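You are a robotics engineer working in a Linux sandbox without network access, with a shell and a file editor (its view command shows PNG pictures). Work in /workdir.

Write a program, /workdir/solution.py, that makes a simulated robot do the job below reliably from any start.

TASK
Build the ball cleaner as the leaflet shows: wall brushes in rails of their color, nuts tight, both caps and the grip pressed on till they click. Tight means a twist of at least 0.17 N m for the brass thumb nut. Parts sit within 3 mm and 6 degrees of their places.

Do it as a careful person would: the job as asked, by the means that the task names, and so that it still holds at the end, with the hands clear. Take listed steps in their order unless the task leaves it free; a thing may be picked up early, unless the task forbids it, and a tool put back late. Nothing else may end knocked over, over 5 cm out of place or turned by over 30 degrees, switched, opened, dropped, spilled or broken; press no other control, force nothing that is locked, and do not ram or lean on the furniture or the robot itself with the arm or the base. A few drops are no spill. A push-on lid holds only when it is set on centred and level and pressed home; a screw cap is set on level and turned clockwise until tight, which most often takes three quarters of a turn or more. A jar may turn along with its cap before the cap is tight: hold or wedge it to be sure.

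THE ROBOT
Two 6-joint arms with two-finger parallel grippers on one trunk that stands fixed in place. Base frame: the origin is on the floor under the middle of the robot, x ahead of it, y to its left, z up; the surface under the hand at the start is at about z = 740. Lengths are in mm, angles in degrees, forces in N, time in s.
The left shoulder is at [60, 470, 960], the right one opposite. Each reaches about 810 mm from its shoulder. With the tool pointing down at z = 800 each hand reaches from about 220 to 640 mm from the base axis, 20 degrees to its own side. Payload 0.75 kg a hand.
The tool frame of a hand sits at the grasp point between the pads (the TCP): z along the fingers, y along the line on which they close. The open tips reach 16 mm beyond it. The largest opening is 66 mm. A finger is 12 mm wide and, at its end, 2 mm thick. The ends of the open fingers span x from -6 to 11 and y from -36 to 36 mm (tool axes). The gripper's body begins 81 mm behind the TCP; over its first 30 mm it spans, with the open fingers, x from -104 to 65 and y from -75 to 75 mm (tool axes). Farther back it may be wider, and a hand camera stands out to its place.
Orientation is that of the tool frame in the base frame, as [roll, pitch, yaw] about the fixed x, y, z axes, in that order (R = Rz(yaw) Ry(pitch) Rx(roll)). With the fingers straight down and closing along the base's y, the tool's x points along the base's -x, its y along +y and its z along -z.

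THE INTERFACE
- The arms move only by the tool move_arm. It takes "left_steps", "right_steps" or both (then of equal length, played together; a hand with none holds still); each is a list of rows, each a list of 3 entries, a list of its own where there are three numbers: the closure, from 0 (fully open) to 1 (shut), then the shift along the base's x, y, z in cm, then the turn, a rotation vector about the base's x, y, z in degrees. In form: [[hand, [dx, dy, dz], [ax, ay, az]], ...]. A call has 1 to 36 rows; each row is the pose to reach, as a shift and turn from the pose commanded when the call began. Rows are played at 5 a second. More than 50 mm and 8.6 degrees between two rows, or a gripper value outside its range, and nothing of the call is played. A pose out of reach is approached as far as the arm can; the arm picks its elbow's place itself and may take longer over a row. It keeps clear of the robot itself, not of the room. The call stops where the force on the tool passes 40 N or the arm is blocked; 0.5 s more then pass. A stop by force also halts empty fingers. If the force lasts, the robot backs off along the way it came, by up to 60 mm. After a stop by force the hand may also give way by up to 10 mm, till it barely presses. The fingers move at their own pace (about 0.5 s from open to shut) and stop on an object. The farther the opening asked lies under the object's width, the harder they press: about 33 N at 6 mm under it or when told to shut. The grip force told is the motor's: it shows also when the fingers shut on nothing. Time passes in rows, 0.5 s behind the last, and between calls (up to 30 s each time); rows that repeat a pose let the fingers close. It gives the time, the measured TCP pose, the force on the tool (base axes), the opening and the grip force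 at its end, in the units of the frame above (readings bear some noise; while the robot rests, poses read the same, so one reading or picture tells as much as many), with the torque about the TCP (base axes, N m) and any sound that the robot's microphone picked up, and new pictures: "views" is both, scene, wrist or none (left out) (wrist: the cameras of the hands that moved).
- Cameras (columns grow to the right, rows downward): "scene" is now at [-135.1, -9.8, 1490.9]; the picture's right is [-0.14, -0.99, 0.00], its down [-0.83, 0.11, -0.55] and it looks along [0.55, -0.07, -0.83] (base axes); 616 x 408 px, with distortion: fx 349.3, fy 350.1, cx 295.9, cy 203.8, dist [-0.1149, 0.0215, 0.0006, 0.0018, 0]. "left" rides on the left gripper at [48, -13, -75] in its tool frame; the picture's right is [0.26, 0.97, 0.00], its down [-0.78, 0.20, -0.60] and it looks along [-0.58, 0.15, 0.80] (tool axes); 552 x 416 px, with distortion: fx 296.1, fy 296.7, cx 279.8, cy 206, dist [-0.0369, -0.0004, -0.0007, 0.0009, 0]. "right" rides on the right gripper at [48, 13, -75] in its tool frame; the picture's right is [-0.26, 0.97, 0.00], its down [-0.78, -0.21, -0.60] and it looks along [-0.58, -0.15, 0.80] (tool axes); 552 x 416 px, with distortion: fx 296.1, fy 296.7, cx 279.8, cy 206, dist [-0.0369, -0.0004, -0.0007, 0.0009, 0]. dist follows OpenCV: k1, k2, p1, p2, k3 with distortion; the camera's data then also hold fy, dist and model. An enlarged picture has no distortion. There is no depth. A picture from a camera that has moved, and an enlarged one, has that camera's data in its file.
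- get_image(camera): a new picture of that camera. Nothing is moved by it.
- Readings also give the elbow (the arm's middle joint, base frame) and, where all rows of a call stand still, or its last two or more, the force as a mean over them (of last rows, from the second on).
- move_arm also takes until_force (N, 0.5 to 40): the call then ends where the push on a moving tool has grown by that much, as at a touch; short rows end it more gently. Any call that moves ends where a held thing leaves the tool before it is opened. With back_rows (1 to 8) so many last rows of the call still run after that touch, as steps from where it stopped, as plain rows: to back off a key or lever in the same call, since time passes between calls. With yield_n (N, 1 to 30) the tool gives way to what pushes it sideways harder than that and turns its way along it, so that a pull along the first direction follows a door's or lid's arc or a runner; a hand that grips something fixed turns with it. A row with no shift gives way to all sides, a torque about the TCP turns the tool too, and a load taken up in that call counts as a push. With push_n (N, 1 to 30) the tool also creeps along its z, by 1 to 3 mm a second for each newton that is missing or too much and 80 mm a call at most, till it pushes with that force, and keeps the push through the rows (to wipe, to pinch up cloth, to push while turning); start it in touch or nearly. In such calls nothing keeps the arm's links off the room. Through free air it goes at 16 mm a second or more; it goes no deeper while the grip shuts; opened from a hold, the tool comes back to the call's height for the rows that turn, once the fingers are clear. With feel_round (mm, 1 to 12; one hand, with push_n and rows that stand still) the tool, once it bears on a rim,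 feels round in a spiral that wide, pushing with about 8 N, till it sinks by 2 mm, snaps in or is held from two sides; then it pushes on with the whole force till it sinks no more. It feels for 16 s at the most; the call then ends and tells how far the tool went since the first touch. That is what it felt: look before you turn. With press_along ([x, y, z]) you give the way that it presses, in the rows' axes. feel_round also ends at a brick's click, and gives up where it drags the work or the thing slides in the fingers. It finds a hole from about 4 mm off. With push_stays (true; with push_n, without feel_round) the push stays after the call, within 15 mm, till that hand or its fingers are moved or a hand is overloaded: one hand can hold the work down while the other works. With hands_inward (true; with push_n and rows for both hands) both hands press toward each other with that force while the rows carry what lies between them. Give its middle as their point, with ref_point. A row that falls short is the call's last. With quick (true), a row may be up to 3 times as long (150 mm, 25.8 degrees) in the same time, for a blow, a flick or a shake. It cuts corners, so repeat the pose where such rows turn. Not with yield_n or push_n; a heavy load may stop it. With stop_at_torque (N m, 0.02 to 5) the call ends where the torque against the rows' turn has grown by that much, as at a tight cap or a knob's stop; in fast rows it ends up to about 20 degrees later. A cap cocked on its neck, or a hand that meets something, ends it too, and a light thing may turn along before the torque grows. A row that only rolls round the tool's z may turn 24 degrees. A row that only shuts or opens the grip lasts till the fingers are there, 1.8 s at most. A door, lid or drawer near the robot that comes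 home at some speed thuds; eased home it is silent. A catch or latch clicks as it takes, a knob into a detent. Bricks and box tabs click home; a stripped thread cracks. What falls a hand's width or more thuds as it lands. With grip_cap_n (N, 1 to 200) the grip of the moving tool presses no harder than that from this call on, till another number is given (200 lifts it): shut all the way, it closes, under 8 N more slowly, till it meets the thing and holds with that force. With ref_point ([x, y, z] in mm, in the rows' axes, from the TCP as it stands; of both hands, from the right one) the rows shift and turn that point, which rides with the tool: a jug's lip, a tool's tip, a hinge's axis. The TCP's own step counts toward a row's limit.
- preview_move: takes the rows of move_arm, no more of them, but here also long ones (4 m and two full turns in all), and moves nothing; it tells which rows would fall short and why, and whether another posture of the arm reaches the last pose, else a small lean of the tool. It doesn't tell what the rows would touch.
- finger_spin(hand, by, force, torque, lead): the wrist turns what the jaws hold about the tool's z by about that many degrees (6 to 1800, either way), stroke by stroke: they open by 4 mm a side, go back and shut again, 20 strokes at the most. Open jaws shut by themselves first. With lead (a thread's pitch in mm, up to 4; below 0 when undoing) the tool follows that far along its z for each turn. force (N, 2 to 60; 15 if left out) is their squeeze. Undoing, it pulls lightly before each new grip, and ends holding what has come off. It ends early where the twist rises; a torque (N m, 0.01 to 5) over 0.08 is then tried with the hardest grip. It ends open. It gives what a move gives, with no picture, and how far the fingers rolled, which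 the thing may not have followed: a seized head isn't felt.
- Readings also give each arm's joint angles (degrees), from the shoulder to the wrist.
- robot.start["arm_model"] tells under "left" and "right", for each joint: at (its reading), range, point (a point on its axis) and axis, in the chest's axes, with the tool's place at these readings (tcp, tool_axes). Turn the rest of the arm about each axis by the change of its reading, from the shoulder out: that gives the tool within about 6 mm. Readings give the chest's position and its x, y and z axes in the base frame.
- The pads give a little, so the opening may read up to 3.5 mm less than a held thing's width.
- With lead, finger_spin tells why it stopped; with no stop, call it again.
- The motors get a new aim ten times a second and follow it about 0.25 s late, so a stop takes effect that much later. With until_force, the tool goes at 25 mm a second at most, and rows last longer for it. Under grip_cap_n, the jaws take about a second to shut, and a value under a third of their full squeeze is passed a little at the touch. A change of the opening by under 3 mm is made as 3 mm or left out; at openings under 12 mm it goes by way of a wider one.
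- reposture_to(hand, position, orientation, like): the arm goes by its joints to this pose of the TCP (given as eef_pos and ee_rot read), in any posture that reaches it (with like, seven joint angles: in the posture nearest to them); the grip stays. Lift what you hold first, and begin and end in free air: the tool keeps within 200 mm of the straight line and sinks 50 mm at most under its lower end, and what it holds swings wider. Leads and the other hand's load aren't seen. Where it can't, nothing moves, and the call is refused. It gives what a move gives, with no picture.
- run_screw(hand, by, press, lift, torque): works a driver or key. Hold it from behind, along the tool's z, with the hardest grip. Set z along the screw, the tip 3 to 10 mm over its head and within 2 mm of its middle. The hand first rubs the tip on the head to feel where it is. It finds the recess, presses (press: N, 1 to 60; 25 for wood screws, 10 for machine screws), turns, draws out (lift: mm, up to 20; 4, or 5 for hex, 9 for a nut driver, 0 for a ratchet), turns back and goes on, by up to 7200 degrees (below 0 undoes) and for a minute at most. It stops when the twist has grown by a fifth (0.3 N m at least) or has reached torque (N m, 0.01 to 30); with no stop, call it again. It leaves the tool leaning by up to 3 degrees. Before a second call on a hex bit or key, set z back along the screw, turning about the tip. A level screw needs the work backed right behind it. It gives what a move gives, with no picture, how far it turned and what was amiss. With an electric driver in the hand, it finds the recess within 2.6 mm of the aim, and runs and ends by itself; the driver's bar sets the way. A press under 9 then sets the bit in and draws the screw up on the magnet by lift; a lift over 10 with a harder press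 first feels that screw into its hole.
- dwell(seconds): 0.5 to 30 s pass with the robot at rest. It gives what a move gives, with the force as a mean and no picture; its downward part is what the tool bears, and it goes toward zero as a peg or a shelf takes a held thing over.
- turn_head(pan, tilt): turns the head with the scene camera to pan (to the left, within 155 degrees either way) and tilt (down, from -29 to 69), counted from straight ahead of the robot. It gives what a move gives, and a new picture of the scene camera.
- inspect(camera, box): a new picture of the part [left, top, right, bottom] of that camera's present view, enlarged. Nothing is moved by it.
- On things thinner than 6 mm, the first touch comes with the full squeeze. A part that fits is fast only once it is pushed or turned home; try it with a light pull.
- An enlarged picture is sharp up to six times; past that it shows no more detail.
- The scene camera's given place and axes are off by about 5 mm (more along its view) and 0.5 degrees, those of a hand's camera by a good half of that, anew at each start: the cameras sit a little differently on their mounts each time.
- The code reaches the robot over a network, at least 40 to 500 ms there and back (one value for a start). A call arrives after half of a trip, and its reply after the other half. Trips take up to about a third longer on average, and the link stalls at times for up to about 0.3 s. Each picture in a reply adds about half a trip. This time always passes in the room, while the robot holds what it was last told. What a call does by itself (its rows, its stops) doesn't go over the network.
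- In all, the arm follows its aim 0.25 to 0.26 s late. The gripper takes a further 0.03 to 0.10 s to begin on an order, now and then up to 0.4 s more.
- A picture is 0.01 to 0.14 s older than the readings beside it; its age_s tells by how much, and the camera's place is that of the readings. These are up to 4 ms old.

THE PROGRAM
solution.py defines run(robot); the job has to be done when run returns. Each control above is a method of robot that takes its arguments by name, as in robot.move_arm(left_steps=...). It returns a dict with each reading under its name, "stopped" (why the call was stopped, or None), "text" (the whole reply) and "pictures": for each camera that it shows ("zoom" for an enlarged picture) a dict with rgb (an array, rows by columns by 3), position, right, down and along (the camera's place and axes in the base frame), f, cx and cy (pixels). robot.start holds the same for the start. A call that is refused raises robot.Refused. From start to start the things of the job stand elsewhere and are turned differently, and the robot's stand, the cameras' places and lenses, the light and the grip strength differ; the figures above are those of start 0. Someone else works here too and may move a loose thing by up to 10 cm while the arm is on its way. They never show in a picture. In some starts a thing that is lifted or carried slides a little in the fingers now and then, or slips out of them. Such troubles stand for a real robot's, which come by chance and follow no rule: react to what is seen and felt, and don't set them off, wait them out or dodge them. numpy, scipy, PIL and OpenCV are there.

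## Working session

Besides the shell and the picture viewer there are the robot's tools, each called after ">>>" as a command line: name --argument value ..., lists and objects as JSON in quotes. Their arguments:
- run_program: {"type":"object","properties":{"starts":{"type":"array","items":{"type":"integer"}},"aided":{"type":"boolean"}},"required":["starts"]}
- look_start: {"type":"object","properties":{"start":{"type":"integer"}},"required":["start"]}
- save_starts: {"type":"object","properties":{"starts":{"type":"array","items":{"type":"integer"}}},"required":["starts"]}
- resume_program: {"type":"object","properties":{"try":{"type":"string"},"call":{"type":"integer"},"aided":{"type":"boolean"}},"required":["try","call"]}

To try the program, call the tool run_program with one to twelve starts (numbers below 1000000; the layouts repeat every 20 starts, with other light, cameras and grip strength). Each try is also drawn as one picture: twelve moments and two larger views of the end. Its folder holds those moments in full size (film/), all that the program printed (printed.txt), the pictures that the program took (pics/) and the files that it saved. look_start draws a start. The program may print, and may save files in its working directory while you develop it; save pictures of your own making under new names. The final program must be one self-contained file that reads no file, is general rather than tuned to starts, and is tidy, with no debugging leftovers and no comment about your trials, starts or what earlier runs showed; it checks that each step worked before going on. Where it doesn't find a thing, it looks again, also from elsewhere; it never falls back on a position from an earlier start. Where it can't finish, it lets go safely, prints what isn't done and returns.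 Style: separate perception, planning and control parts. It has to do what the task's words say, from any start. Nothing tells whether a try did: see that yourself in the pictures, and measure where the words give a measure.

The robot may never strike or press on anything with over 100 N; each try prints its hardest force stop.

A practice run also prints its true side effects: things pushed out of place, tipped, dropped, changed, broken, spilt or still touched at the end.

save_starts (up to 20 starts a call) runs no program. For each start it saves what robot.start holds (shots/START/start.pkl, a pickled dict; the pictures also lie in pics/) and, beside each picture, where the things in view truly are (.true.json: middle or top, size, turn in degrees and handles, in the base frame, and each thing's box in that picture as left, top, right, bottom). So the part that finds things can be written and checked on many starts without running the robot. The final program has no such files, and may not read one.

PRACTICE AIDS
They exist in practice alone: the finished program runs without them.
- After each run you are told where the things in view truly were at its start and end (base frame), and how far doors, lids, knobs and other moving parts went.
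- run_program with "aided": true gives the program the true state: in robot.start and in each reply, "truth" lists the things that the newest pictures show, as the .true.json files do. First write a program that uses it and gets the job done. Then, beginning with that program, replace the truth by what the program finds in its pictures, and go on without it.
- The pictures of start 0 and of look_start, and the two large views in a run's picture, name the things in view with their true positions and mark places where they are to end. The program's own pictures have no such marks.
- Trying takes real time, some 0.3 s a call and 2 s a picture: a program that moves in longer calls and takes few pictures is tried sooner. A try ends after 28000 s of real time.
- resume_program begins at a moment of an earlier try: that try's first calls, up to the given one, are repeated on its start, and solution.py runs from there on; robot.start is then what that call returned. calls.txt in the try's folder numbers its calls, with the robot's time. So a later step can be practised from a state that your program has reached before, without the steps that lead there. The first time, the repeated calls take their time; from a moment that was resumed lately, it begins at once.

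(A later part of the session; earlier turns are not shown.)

```bash
cd /workdir && g(){ awk "/STEP $2/{f=1} /STEP $3/{f=0} f" runs/029_start$1/say.txt; }; g 336 "seal ring" lid | grep -v -E "fit scene (board|floor|rotor|red|blue|bush|lid|port|crank|grip|nut|shaft)" | cut -c1-210 | head -70
```

```text
[171 261.5] ######## STEP seal ring
[171 261.5] ===== APPROACH seal ring left [ 5. 75.  3.] yaw -4 lean 0 tilt 0 w 9 at [605. 359. 758.]
[172 267.3] move l by [318.8 478.9 -80.7] off [0.  1.8 1.9] Fz 2.4 w 26.7
[173 267.3]   fit left board+ share 0.58 n 107 twist [ 1.2  3.4  5.7 -1.2 -0.8 -0.3] 0.1s 
[173 267.3]   fit left seal ring share 0.75 n 76 twist [-0.8 -0.2  1.3  0.1  0.2 -0.6] 0.1s 
[174 269.0] move l by [  0.4  -6.8 -17.1] off [-0.1 -1.6 -0.2] Fz 1.4 w 26.7
[175 270.0] move l by [ 0.2  1.7 -0. ] off [-0.4 -1.3 -0.7] Fz 1.8 w 26.7
[176 270.0]   fit left board+ share 0.73 n 133 twist [-0.1 -0.  -0.9 -0.2 -0.2  0.2] 0.1s 
[176 270.0]   fit left seal ring share 0.75 n 107 twist [-0.  -0.1 -0.1  0.   0.1 -0. ] 0.0s 
[177 271.5] move l by [  0.3   1.3 -14. ] off [-0.  -1.  -0.3] Fz 2.0 w 26.7
[178 272.9] grip left 0 -> 8.1 29.8 [-10.4   0.7   1.5]
[179 274.3] move l by [-0.  0. 28.] off [-0.9  0.8 -2.6] Fz -3.6 w 7.8
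[180 274.3]   fit left seal ring share 0.64 n 56 twist [-3.9 -0.1 -0.2  0.7  0.8 -3.5] 0.1s 
[181 274.3]   fit scene seal ring share 0.70 n 548 twist [-1.1  4.3 -3.4  1.6  0.5  0.5] 0.1s 
[181 274.3]   in hand [-5.   0.2 -1.8  1.8  0.8 -3.3]
[182 280.1]    >> move_arm stopped in row 23 (left hand): the held thing left the tool; the commanded pose is now the measured one || stopped in row 23 (left hand): the held thing left the tool; the commanded p
[182 280.1] move l by [-321.3 -398.4   88.4] off [-1.9 -1.3  0.8] Fz 2.6 w 0.0
[182 280.1] MISHAP the seal ring slipped out of the fingers
[183 284.7] move l by [ 51.2 508.4  79.3] off [ 0.4 -2.3  6.9] Fz 1.2 w 0.0
[185 285.8]   fit scene tub+ share 0.63 n 517 twist [-3.   1.1  0.1  0.2  0.1  0.2] 0.2s 
[187 285.8] SURVEY 1s missing ['seal ring'] board [568. 295. 740.] 180; board [ 567. -283.  739.] 179; tub [297. -43. 738.] 7; lid [ 602. -348.  761.] -1; port cap [ 471. -173.  748.] 179; crank [ 464. -250.  7
[193 285.8]   SIGHT seal ring 0.84 [360. -78. 747.] y-102 t0 | 0.81 [367. -66. 755.] y7 t0 | 0.80 [352. -75. 756.] y-98 t0 | 0.77 [343. -61. 755.] y153 t0
[193 285.8]   HUNT seal ring [293. -45.] False [293.2 -44.7 877.8] tilt 0 12s
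[193 285.8]     TRUE {'name': 'seal ring', 'centre': [312.0, -47.0, 845.0], 'size': [188.0, 178.0, 5.0], 'yaw': -85.0, 'tilt': 0, 'foot_top_z': [843.0, 848.0]}
[199 285.8]   SIGHT seal ring 0.79 [372. -67. 747.] y3 t0 | 0.76 [349. -74. 755.] y-105 t0 | 0.75 [366. -76. 746.] y-55 t0 | 0.71 [354. -55. 756.] y79 t0
[199 285.8]   HUNT seal ring [292   0] False [293.2 -44.7 877.8] tilt 0 7s
[199 285.8]     TRUE {'name': 'seal ring', 'centre': [312.0, -47.0, 845.0], 'size': [188.0, 178.0, 5.0], 'yaw': -85.0, 'tilt': 0, 'foot_top_z': [843.0, 848.0]}
[205 285.8]   SIGHT seal ring -0.23 [297. -44. 812.] y7 t0 | -0.23 [298. -44. 811.] y7 t0 | -0.28 [129. 563. 735.] y162 t0 | -0.53 [150. 584. 741.] y-93 t0
[205 285.8]   HUNT seal ring [292 390] False [293.2 -44.7 877.8] tilt 0 5s
[211 285.8]   SIGHT seal ring 0.85 [ 130. -501.  734.] y-149 t0 | 0.73 [ 129. -581.  734.] y-32 t0 | 0.67 [ 126. -596.  740.] y-131 t0 | 0.67 [ 127. -633.  739.] y-100 t0
[211 285.8]   HUNT seal ring [ 292 -390] False [293.2 -44.7 877.8] tilt 0 5s
[214 285.8]   SIGHT seal ring -0.23 [297. -44. 812.] y7 t0 | -0.23 [298. -44. 811.] y7 t0
[214 285.8]   HUNT seal ring [578   0] False [293.2 -44.7 877.8] tilt 0 1s
[217 285.8]   SIGHT seal ring -0.23 [297. -43. 812.] y7 t0 | -0.23 [298. -43. 811.] y7 t0
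[217 285.8]   HUNT seal ring [578 390] False [293.2 -44.7 877.8] tilt 0 1s
[221 285.8]   SIGHT seal ring -0.23 [297. -43. 812.] y7 t0 | -0.23 [297. -43. 811.] y7 t0 | -0.49 [ 612. -348.  761.] y-1 t0
[221 285.8]   HUNT seal ring [ 578 -390] False [293.2 -44.7 877.8] tilt 0 2s
[222 329.1] move r by [-55.9 479.3 -31.7] off [-0.9  0.1 -3.6] Fz -1.0 w 65.5
[223 329.1]   fit right board+ share 0.74 n 425 twist [ 0.9 -1.  -0.2  0.1 -0.2  0.3] 0.1s 
[223 329.1]   fit right board+ share 0.70 n 376 twist [-0.5 -1.5 -1.5 -0.1 -0.2 -0. ] 0.1s 
[223 329.1]   fit right tub+ share 0.65 n 391 twist [-1.1 -0.1  0.7  0.1  0.  -0. ] 0.1s 
[223 329.1]   SIGHT seal ring -0.46 [345.  -3. 745.] y-6 t0 | -0.48 [362. -14. 751.] y-141 t0 | -0.51 [358.  -5. 751.] y0 t0 | -0.60 [281. -90. 740.] y-36 t0
[223 329.1]   HUNT seal ring [293. -45.] False [293.2 -44.7 877.8] tilt 0 2s
[223 329.1]     TRUE {'name': 'seal ring', 'centre': [312.0, -47.0, 845.0], 'size': [188.0, 178.0, 5.0], 'yaw': -85.0, 'tilt': 0, 'foot_top_z': [843.0, 848.0]}
[224 332.2] move r by [6.  2.1 3.7] off [0.3 0.2 0.7] Fz -0.5 w 65.5
[225 332.2]   fit right board+ share 0.73 n 426 twist [ 0.2  0.4 -0.2  0.1  0.   0.1] 0.1s 
[225 332.2]   fit right board+ share 0.68 n 409 twist [ 0.1 -0.4  0.2 -0.1 -0.1 -0.1] 0.1s 
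[225 332.2]   fit right tub+ share 0.68 n 432 twist [-0.4  0.1  0.2  0.1  0.  -0. ] 0.1s 
[225 332.2]   SIGHT seal ring -0.51 [320. -18. 772.] y-100 t0 | -0.53 [348.   5. 743.] y2 t0 | -0.56 [296. -24. 765.] y79 t0 | -0.57 [338. -49. 755.] y130 t0
[225 332.2]   HUNT seal ring [297. -43.] False [293.2 -44.7 877.8] tilt 0 1s
[225 332.2]     TRUE {'name': 'seal ring', 'centre': [312.0, -47.0, 845.0], 'size': [188.0, 178.0, 5.0], 'yaw': -85.0, 'tilt': 0, 'foot_top_z': [843.0, 848.0]}
[226 335.9] move r by [135.8   2.4  -0.6] off [0.1 0.2 1.4] Fz -2.5 w 65.5
[227 335.9]   fit right board+ share 0.84 n 151 twist [-0.4  0.2 -0.  -0.   0.  -0. ] 0.1s 
[227 335.9]   fit right board+ share 0.71 n 419 twist [-0.8 -0.5 -0.9 -0.  -0.  -0.1] 0.1s 
[227 335.9]   fit right tub+ share 0.54 n 312 twist [-0.6 -0.3 -0.   0.1 -0.1 -0. ] 0.1s 
[227 335.9]   SIGHT seal ring -0.63 [332.  22. 821.] y-164 t0 | -0.66 [315. -15. 756.] y83 t0 | -0.67 [309. -14. 744.] y-67 t0 | -0.68 [320.  -9. 723.] y74 t0
[227 335.9]   HUNT seal ring [437. -43.] False [293.2 -44.7 877.8] tilt 0 1s
[227 335.9]     TRUE {'name': 'seal ring', 'centre': [312.0, -47.0, 845.0], 'size': [188.0, 178.0, 5.0], 'yaw': -85.0, 'tilt': 0, 'foot_top_z': [843.0, 848.0]}
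[228 342.1] move r by [ -79.1 -480.3   27.9] off [2.3 1.  2.2] Fz -0.1 w 65.5
[229 345.9] move l by [ -56.2 -422.   -38. ] off [ 0.8  2.  -2.9] Fz -0.1 w 65.8
[230 345.9]   fit left board+ share 0.97 n 52 twist [-0.1  1.8 -0.4  0.3  0.1  0.1] 0.1s 
[230 345.9]   fit left board+ share 0.72 n 700 twist [-2.2  0.1 -4.  -0.3  0.   0.1] 0.1s 
[230 345.9]   fit left tub+ share 0.66 n 281 twist [-0.4  1.4  0.9  0.1  0.1 -0.1] 0.1s 
[230 345.9]   SIGHT seal ring -0.66 [238. -13. 818.] y-130 t0 | -0.68 [244. -16. 817.] y-88 t0 | -0.69 [225. -29. 736.] y-114 t0 | -0.72 [232. -33. 745.] y-48 t0
[230 345.9]   HUNT seal ring [297.  97.] False [293.2 -44.7 877.8] tilt 0 1s
[230 345.9]     TRUE {'name': 'seal ring', 'centre': [312.0, -47.0, 845.0], 'size': [188.0, 178.0, 5.0], 'yaw': -85.0, 'tilt': 0, 'foot_top_z': [843.0, 848.0]}
[231 351.7] move r by [-62.5 339.4 -31.8] off [-0.6  0.4 -3.9] Fz 0.3 w 65.5
[231 351.7] move l by [ 58.  422.6  31.8] off [ 2.  -3.5  3.6] Fz 1.3 w 65.8
[232 351.7]   fit right board+ share 0.72 n 220 twist [ 0.4 -0.1 -0.3  0.1 -0.1  0.1] 0.1s 
[232 351.7]   fit right board+ share 0.71 n 426 twist [-1.1  0.3  0.1  0.1  0.1  0.1] 0.1s 
```

```bash
cd /workdir && wc -l src/*.py && cat src/a_geometry.py src/b_parts.py
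```

```text
   310 src/a_geometry.py
   143 src/b_parts.py
   253 src/c_vision.py
   245 src/d_belief.py
   299 src/e_scene.py
   324 src/ea_plan.py
   229 src/f_control.py
   335 src/g_skills.py
   193 src/h_job.py
  2331 total
"""Builds the ball cleaner from its leaflet with two soft arms and three cameras.

Lengths are in mm, angles in degrees, and poses are 4 x 4 matrices in the base frame.
"""
from collections import namedtuple
from functools import cached_property
from itertools import chain, islice

import cv2
import numpy as np
from scipy.linalg import block_diag
from scipy.spatial import ConvexHull
from scipy.spatial.transform import Rotation

# =============================================================================
# Geometry: poses and solid shapes
# =============================================================================


def turn(vector):
    """Rotation matrix of a rotation vector."""
    return cv2.Rodrigues(np.radians(np.asarray(vector, float)))[0]


def turn_vector(rotation):
    return Rotation.from_matrix(rotation).as_rotvec(degrees=True)


def pose(position=(0, 0, 0), rotation=None):
    matrix = np.eye(4)
    matrix[:3, 3] = position
    if rotation is not None:
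        matrix[:3, :3] = rotation
    return matrix


def upright(x=0.0, y=0.0, z=0.0, yaw=0.0):
    return pose((x, y, z), turn((0, 0, yaw)))


def inverse(matrix):
    return pose(-matrix[:3, :3].T @ matrix[:3, 3], matrix[:3, :3].T)


def apply(matrix, points):
    return np.asarray(points, float) @ matrix[:3, :3].T + matrix[:3, 3]


def twist_pose(twist):
    """Pose of six numbers: a shift and a rotation vector."""
    return pose(twist[:3], turn(twist[3:]))


def pose_twist(matrix):
    return np.r_[matrix[:3, 3], turn_vector(matrix[:3, :3])]


def adjoint(matrix):
    """Takes a small twist of the frame `matrix` to the frame that it is given in."""
    rotation = matrix[:3, :3]
    result = np.kron(np.eye(2), rotation)
    result[:3, 3:] = np.radians(np.cross(matrix[:3, 3], rotation.T).T)
    return result


def spread(*sigmas):
    """Covariance of independent errors."""
    return np.diag(np.square(np.array(sigmas, float)))


def carried(matrix, cov):
    """The covariance of a twist of the frame `matrix`, in the frame that it is given in."""
    return adjoint(matrix) @ cov @ adjoint(matrix).T


def yaw_of(matrix):
    return np.degrees(np.arctan2(matrix[1, 0] - matrix[0, 1], matrix[0, 0] + matrix[1, 1]))


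def tilt_of(matrix):
    return np.degrees(np.arccos(np.clip(matrix[2, 2], -1, 1)))


def lifted(matrix, height):
    return pose((0, 0, height)) @ matrix


def wrap(angle, period=360.0):
    return (angle + period / 2) % period - period / 2


def polar(radius, angle):
    return radius * np.cos(np.radians(angle)), radius * np.sin(np.radians(angle))


def along(start, end, step):
    """Evenly spaced points inside a line, with its direction at each."""
    start, end = np.asarray(start, float), np.asarray(end, float)
    length = np.linalg.norm(end - start)
    count = max(1, round(length / step))
    points = start + np.outer((np.arange(count) + 0.5) / count, end - start)
    return points, np.tile((end - start) / length, (count, 1))


UP = np.array([0.0, 0.0, 1.0])
CUBE = np.array([(x, y, z) for x in (-1, 1) for y in (-1, 1) for z in (-1, 1)])


class Round:
    """An upright cylinder or cone; without a colour it is a hole."""

    def __init__(self, radius, low, high, colour=None, at=(0, 0), top_radius=None, edges=True):
        self.radii = (radius, radius if top_radius is None else top_radius)
        self.low, self.high, self.colour, self.edges = low, high, colour, edges
        self.at = np.array(at, float)
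        self.bounds = (np.r_[self.at - max(self.radii), low], np.r_[self.at + max(self.radii), high])

    def radius_at(self, z):
        return np.interp(z, (self.low, self.high), self.radii)

    def holds(self, x, y, z):
        near = np.hypot(x - self.at[0], y - self.at[1]) <= self.radius_at(z)
        return near & (z >= self.low) & (z <= self.high)

    def corners(self, step):
        """Points on its edges, each with the normals of the two faces that meet there."""
        for z, radius in zip((self.low, self.high), self.radii):
            count = max(12, round(2 * np.pi * radius / step))
            out = np.c_[(*polar(1, np.arange(count) * 360 / count), np.zeros(count))]
            yield np.r_[self.at, z] + radius * out, out, np.tile(UP, (count, 1))

    def flanks(self, step):
        """Points on its axis with their radii, from which its outline is found."""
        points = along((*self.at, self.low), (*self.at, self.high), step)[0]
        return np.c_[points, self.radius_at(points[:, 2])]


class Prism:
    """An upright prism on a convex outline; without a colour it is a hole."""

    def __init__(self, outline, low, high, colour=None, edges=True):
        outline = np.array(outline, float)
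        self.outline = outline[ConvexHull(outline).vertices]
        self.low, self.high, self.colour, self.edges = low, high, colour, edges
        sides = np.roll(self.outline, -1, axis=0) - self.outline
        self.normals = np.c_[sides[:, 1], -sides[:, 0], np.zeros(len(sides))]
        self.normals /= np.linalg.norm(self.normals, axis=1, keepdims=True)
        self.bounds = (np.r_[outline.min(0), low], np.r_[outline.max(0), high])

    def holds(self, x, y, z):
        within = True
        for corner, normal in zip(self.outline, self.normals):
            within = within & ((x - corner[0]) * normal[0] + (y - corner[1]) * normal[1] <= 0)
        return within & (z >= self.low) & (z <= self.high)

    def corners(self, step):
        for i, (corner, normal) in enumerate(zip(self.outline, self.normals)):
            following = self.outline[(i + 1) % len(self.outline)]
            lines = [((*corner, z), (*following, z), UP) for z in (self.low, self.high)]
            if normal @ self.normals[i - 1] < 0.6:
                lines.append(((*corner, self.low), (*corner, self.high), self.normals[i - 1]))
            for start, end, other in lines:
                points = along(start, end, step)[0]
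                yield points, np.tile(normal, (len(points), 1)), np.tile(other, (len(points), 1))

    def flanks(self, step):
        return np.zeros((0, 4))


def block(xs, ys, zs, colour=None, yaw=0.0, edges=True):
    outline = np.array([(x, y) for x in xs for y in ys], float) @ turn((0, 0, yaw))[:2, :2].T
    return Prism(outline, *zs, colour, edges)


def rounded(circles, low, high, colour):
    """A prism drawn tight round some circles, each given as (x, y, radius)."""
    angles = np.arange(0, 360, 15)
    outline = np.vstack([np.c_[polar(radius, angles)] + (x, y) for x, y, radius in circles])
    return Prism(outline, low, high, colour)


class Model:
    """A part made of shapes, added or cut away in their order, with points on its edges."""

    def __init__(self, shapes, step=2.5, cell=0.5):
        self.shapes, self.cell = shapes, cell
        solids = [shape for shape in shapes if shape.colour]
        self.low = np.min([shape.bounds[0] for shape in solids], axis=0)
        self.high = np.max([shape.bounds[1] for shape in solids], axis=0)
        self.size = np.linalg.norm(self.high - self.low)
        self.hull = np.vstack([corner[0] for shape in solids for corner in shape.corners(step)])
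        drawn = [shape for shape in shapes if shape.edges]
        found = [corner for shape in drawn for corner in shape.corners(step)]
        points, first, second = (np.vstack(column) for column in zip(*found))
        filled = sum(self.holds(points + 0.2 * (a * first + b * second)).astype(int)
                     for a in (-1, 1) for b in (-1, 1))
        real = filled % 2 == 1
        self.points, self.tangents = points[real], np.cross(first, second)[real]
        self.flanks = np.vstack([np.zeros((0, 4))] + [s.flanks(step) for s in drawn if s.colour])

    def holds(self, points):
        filled = np.zeros(len(points), bool)
        for shape in self.shapes:
            filled[shape.holds(*points.T)] = bool(shape.colour)
        return filled

    @cached_property
    def cells(self):
        """The part as a grid of shape numbers (0 is empty), to trace lines of sight through."""
        axes = [np.arange(a + self.cell / 2, b, self.cell) for a, b in zip(self.low, self.high)]
        cells = np.zeros([len(axis) for axis in axes], np.uint8)
        for i, shape in enumerate(self.shapes):
            box = tuple(slice(*np.searchsorted(axis, ends)) for axis, ends in zip(axes, zip(*shape.bounds)))
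            within = shape.holds(*np.ix_(*(axis[span] for axis, span in zip(axes, box))))
            cells[box][within] = i + 1 if shape.colour else 0
        return cells

    @cached_property
    def relief(self):
        """The height of the part over each cell of its ground plan, with a border of nothing."""
        filled = self.cells > 0
        tops = self.low[2] + self.cell * (filled.shape[2] - filled[..., ::-1].argmax(2))
        return np.pad(np.where(filled.any(2), tops, -np.inf), 1, constant_values=-np.inf)

    def top(self, spots):
        index = np.clip((spots - self.low[:2]) / self.cell + 1, 0, np.array(self.relief.shape) - 1)
        return self.relief[tuple(index.astype(int).T)]

    def edges(self, eye):
        """Edge points with their directions and a spot in the free air beside each.

        They take in the outlines of round sides as seen from `eye`.
        """
        centres, radii = self.flanks[:, :3], self.flanks[:, 3]
        toward = eye[:2] - centres[:, :2]
        bearing = np.degrees(np.arctan2(toward[:, 1], toward[:, 0]))
        half = np.degrees(np.arccos(np.minimum(radii / np.linalg.norm(toward, axis=1), 1)))
        found = [(self.points, self.tangents, self.points)]
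        for side in (-1, 1):
            out = np.c_[(*polar(1, bearing + side * half), np.zeros(len(radii)))]
            rim = centres + out * radii[:, None]
            real = ~self.holds(rim + 0.3 * out) & self.holds(rim - 0.3 * out)
            found.append((rim[real], np.tile(UP, (real.sum(), 1)), (rim + self.cell * out)[real]))
        return [np.vstack(column) for column in zip(*found)]

    def trace(self, starts, ends):
        """Shape numbers met along straight lines, one row for each line."""
        span = ends - starts
        span[np.abs(span) < 1e-9] = 1e-9
        a, b = (self.low - starts) / span, (self.high - starts) / span
        enter = np.maximum(np.minimum(a, b).max(1), 0)
        leave = np.minimum(np.maximum(a, b).min(1), 1)
        crossing = enter < leave
        if not crossing.any():
            return np.zeros((len(starts), 1), np.uint8)
        first = (starts + enter[:, None] * span - self.low)[crossing] / self.cell
        inside = ((leave - enter)[:, None] * span)[crossing] / self.cell
        count = int(np.linalg.norm(inside, axis=1).max() / 1.5) + 1
        shares = (np.arange(count, dtype=np.float32) + 0.5) / count
        index = tuple(np.clip((first[:, k, None] + inside[:, k, None] * shares).astype(int), 0, size - 1)
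                      for k, size in enumerate(self.cells.shape))
        met = np.zeros((len(starts), count), np.uint8)
        met[crossing] = self.cells[index]
        return met

    def surface(self, eye, count):
        """Some points on the faces that are seen from `eye`, with their colours."""
        filled = np.argwhere(self.cells[::2, ::2, ::2])
        inner = self.low + (2 * filled[np.random.default_rng(0).integers(len(filled), size=count)] + 0.5) * self.cell
        toward = (eye - inner) / np.linalg.norm(eye - inner, axis=1, keepdims=True)
        shares = np.arange(0, self.size, 1.0)
        lines = inner[:, None] + toward[:, None] * shares[::-1, None]
        index = ((lines - self.low) / self.cell).astype(int)
        inside = np.all((lines >= self.low) & (index < self.cells.shape), axis=2)
        met = np.zeros(inside.shape, np.uint8)
        met[inside] = self.cells[tuple(index[inside].T)]
        first = np.arange(count), np.argmax(met > 0, axis=1)
        return lines[first], [self.shapes[number - 1].colour for number in met[first]]

    def hides(self, points, eye):
        toward = eye - points
        starts = points + 3 * self.cell * toward / np.linalg.norm(toward, axis=1, keepdims=True)
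        return np.count_nonzero(self.trace(starts, np.tile(eye, (len(points), 1))), axis=1) > 1


class Wedge:
    """A convex lump of the robot: it hides what lies behind it and has a few sharp edges."""

    def __init__(self, vertices, lines=()):
        self.vertices = np.array(vertices, float)
        self.planes = ConvexHull(self.vertices).equations
        sampled = [along(start, end, 1.5) for start, end in lines]
        self.points = np.vstack([np.zeros((0, 3))] + [points for points, _ in sampled])
        self.tangents = np.vstack([np.zeros((0, 3))] + [tangents for _, tangents in sampled])

    def edges(self, eye):
        return self.points, self.tangents, self.points

    def meets(self, points, margin):
        return np.any(np.all(points @ self.planes[:, :3].T + self.planes[:, 3] < margin, axis=1))

    def hides(self, points, eye):
        height = points @ self.planes[:, :3].T + self.planes[:, 3]
        rate = (eye - points) @ self.planes[:, :3].T
        crossing = -height / np.where(np.abs(rate) < 1e-9, 1e-9, rate)
        enter = np.where(rate < 0, crossing, 0).max(1)
        leave = np.where(rate >= 0, crossing, 1).min(1)
        return np.maximum(enter, 0) < leave


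# =============================================================================
# The kit: shapes of the parts, their seats in the leaflet, and the robot's hand
# =============================================================================

STUDS = [polar(88, angle) for angle in (0, -110, 110)]
RAILS = {135: "red", -135: "blue", -45: "red", 45: "blue"}
PORT = (-46, 0)
CRANK_PIN, CRANK_TOP = (0, -62.5), 10
FLOOR, RAIL_TOP, RIM, POST_TOP, STUD_TOP = 16, 64, 78, 57, 103


# Each colour beside the table's: its tint, how far that may be off, and its least and most brightness.
Colour = namedtuple("Colour", "tint slack dark bright")
COLOURS = {
    "wood": Colour((1.17, 1.03, 0.81), 0.14, 0.55, 1.04), "cream": Colour((1.05, 1.02, 0.94), 0.09, 1.0, 1.5),
    "black": Colour((1.03, 1.0, 0.97), 0.35, 0.0, 0.4), "grey": Colour((1.05, 1.0, 0.95), 0.18, 0.15, 0.9),
    "steel": Colour((1.04, 1.0, 0.96), 0.17, 0.45, 0.85), "brass": Colour((1.5, 1.12, 0.37), 0.22, 0.3, 0.8),
    "yellow": Colour((1.43, 1.17, 0.4), 0.3, 0.1, 0.6), "orange": Colour((1.73, 0.92, 0.35), 0.25, 0.25, 0.8),
    "red": Colour((1.9, 0.62, 0.48), 0.33, 0.08, 0.7), "blue": Colour((0.52, 0.88, 1.6), 0.42, 0.08, 0.75),
    "teal": Colour((0.47, 1.28, 1.25), 0.27, 0.2, 0.85), "green": Colour((0.66, 1.45, 0.89), 0.18, 0.3, 0.65),
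    "dark green": Colour((0.74, 1.31, 0.95), 0.3, 0.05, 0.5),
}


def tub_shapes():
    shapes = [rounded([(x, y, 19.5) for x in (-75.5, 75.5) for y in (-75.5, 75.5)], 0, 8, "dark green"),
              Round(74.5, 8, 72.5, "dark green"), Round(79, 72.5, RIM, "dark green"), Round(70, FLOOR, RIM),
              Round(4, FLOOR, POST_TOP - 4, "steel")]
    for at in STUDS:
        shapes += [Round(11, 8, RIM, "dark green", at), Round(3, RIM, STUD_TOP - 1, "steel", at)]
    heights = (FLOOR, RAIL_TOP)
    for angle, colour in RAILS.items():
        shapes += [block((56.5, 69.5), (-24.5, 24.5), heights, colour, angle),
                   block((59.75, 66.25), (-20.25, 20.25), heights, None, angle),
                   block((55, 60), (-16, 16), heights, None, angle)]
    return shapes


def ears(colour):
    return [shape for at in STUDS for shape in (Round(11, 0, 5, colour, at), Round(3.9, 0, 5, None, at))]


def wall_brush(colour, bristles):
    return [block((-3, 3), (-20, 20), (0, 60), colour),
            block((-13, -3), (-12, 12), (4, 48), bristles, edges=False)]


def rotor_shapes():
    paddles = [block((0, 44), (-1.75, 1.75), (1, 28), "orange", angle) for angle in (60, 180, -60)]
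    return paddles + [Round(10.5, 0, 30, "orange"), Round(6, 30, 69, "steel"),
                      block((-4.25, 4.25), (-4.25, 4.25), (69, 79.5), "steel"), Round(3, 79.5, 87.5, "steel")]


# `period` is the turn after which a thing looks the same again: 0 for a round one.
# `share` is the least share of its outline that shows as edges in a picture.
Kind = namedtuple("Kind", "period share model")
KINDS = {
    "board": Kind(180, 0.38, Model([block((-140, 140), (-160, 160), (0, 9), "wood")], 6, 1.5)),
    "tub": Kind(360, 0.42, Model(tub_shapes(), 3, 1)),
    "floor brush": Kind(0, 0.48, Model([Round(47, 0, 2.5, "black"), Round(45, 2.5, 13, "yellow", edges=False),
                                        Round(11.5, 2.5, 24, "black"), Round(4.4, 0, 24)])),
    "red wall brush": Kind(360, 0.48, Model(wall_brush("red", "black"))),
    "blue wall brush": Kind(360, 0.48, Model(wall_brush("blue", "grey"))),
    "rotor": Kind(360, 0.48, Model(rotor_shapes())),
    "seal ring": Kind(360, 0.48, Model([Round(79.5, 0, 5, "black"), Round(70.3, 0, 5)] + ears("black"), 3)),
    "lid": Kind(360, 0.4, Model([Round(79, 0, 5, "cream"), Round(10.2, 0, 5), Round(25, 5, 17, "cream", PORT),
                                 Round(22, 0, 17, None, PORT)] + ears("cream"), 3)),
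    "nut": Kind(0, 0.56, Model([Round(6.75, 0, 7, "brass"), Round(12.4, 7, 17, "brass"), Round(3.7, 0, 14)], 2)),
    "port cap": Kind(0, 0.58, Model([Round(29, 0, 11.5, "green"), Round(27, 11.5, 13, "green", edges=False),
                                     Round(25.5, 0, 9)])),
    "bushing": Kind(0, 0.6, Model([Round(9.5, 0, 6.5, "teal"), Round(14.9, 6.5, 19, "teal"), Round(6.4, 0, 19)], 2)),
    "crank": Kind(360, 0.47, Model([rounded([(0, 0, 12), (*CRANK_PIN, 9)], 0, 10, "steel"),
                                    block((-4.6, 4.6), (-4.6, 4.6), (0, 10)), Round(4, 10, 34, "steel", CRANK_PIN)], 2)),
    "shaft cap": Kind(0, 0.6, Model([Round(10.3, 0, 12.5, "black"), Round(5, 12.5, 15.5, "black", edges=False)], 2)),
    "grip": Kind(0, 0.56, Model([Round(10.8, 0, 31, "red"), Round(12.4, 31, 37, "red"),
                                 Round(6, 37, 40, "red", edges=False), Round(4.5, 0, 26)], 2)),
}
KIT = ["board", "board", "tub", "lid", "seal ring", "floor brush", "rotor", *["red wall brush", "blue wall brush"] * 2,
       "port cap", "crank", "grip", "bushing", "nut", "nut", "nut", "shaft cap"]
# The rotor looks the same after a third of a turn, but for its square.
LOOKALIKES = {"rotor": ((0, 120, -120), Model([block((-4.25, 4.25), (-4.25, 4.25), (69, 79.5), "steel")], 1))}
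# Bare steel mirrors what lies round it, so only some of it shows its own colour.
MIRRORING = ("crank",)
ON_PEGS = {"seal ring": 12, "lid": 12}
# The ways in which a fallen part comes to rest: toward which side it tips, and how far.
TIPS = {
    "red wall brush": [(0, 90), (180, 90)], "blue wall brush": [(0, 90), (180, 90)],
    "rotor": [(0, 108), (120, 108), (-120, 108)], "crank": [(0, 90), (180, 90)], "grip": [(0, 87)],
    "nut": [(0, 51), (0, 90), (0, 180)], "bushing": [(0, 50), (0, 90), (0, 180)],
    "port cap": [(0, 90), (0, 180)], "shaft cap": [(0, 90), (0, 180)],
}


def rests(name):
    """The poses in which a part can lie, each over the middle of its patch of ground."""
    poses = []
    for side, angle in [(0, 0)] * ("wall brush" not in name) + TIPS.get(name, []):
        rotation = turn((*polar(angle, side + 90), 0))
        points = KINDS[name].model.hull @ rotation.T
        poses.append(pose(-np.r_[(points.min(0) + points.max(0))[:2] / 2, points[:, 2].min()], rotation))
    return poses


def finger(side):
    """The blade and the root of one finger, from the middle of its pad."""
    def mirrored(points):
        return [(x, side * y, z) for x, y, z in points]

    blade = [(x, y, 17.7) for x in (-2.2, 8.8) for y in (0, 3)]
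    blade += [(x, y, -41.3) for x, y in ((21.3, 0), (-21.7, 3), (21.3, 26), (-21.7, 26))]
    lines = (((7.9, 0.3, 16.7), (-1.5, 0.3, 16.7)), ((7.9, 1.5, 16.7), (16.9, 16.9, -24.3)),
             ((-1.5, 0, 16.7), (-15.6, 3.8, -24.3)))
    root = [(x, y, z) for y in (3, 36)
            for x, z in ((19, -35), (27, -41), (32, -54), (32, -79), (-28, -79), (-20, -39))]
    return Wedge(mirrored(blade), [mirrored(line) for line in lines]), Wedge(mirrored(root))


FINGERS = {side: finger(side) for side in (-1, 1)}


def fingers(width):
    return [(lump, pose((0, side * width / 2, 0))) for side in (-1, 1) for lump in FINGERS[side]]


def box(xs, ys, zs):
    return Wedge([(x, y, z) for x in xs for y in ys for z in zs])


PALM = [box((-104, 65), (-40, 40), (-81, -150)), box((-35, 35), (-75, 75), (-75, -125)),
        box((-40, 40), (-40, 40), (-125, -235)), box((35, 70), (-35, 35), (-62, -90))]
PALM_CORNERS = np.vstack([lump.vertices for lump in PALM])
TRUNK = box((-300, 142), (-650, 650), (870, 902))
DOWN = pose(rotation=np.diag([-1.0, 1.0, -1.0]))
PINCH = np.array([3.0, 0.0, 11.0])
TIP = 6.7
OPEN = 66.0


def hand_pose(spot, yaw=0.0, lean=0.0):
    """The tool's pose with the fingers' pinch at a spot; it leans toward its camera."""
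    return upright(*spot, yaw) @ pose(rotation=turn((0, -lean, 0))) @ DOWN @ pose(-PINCH)
```

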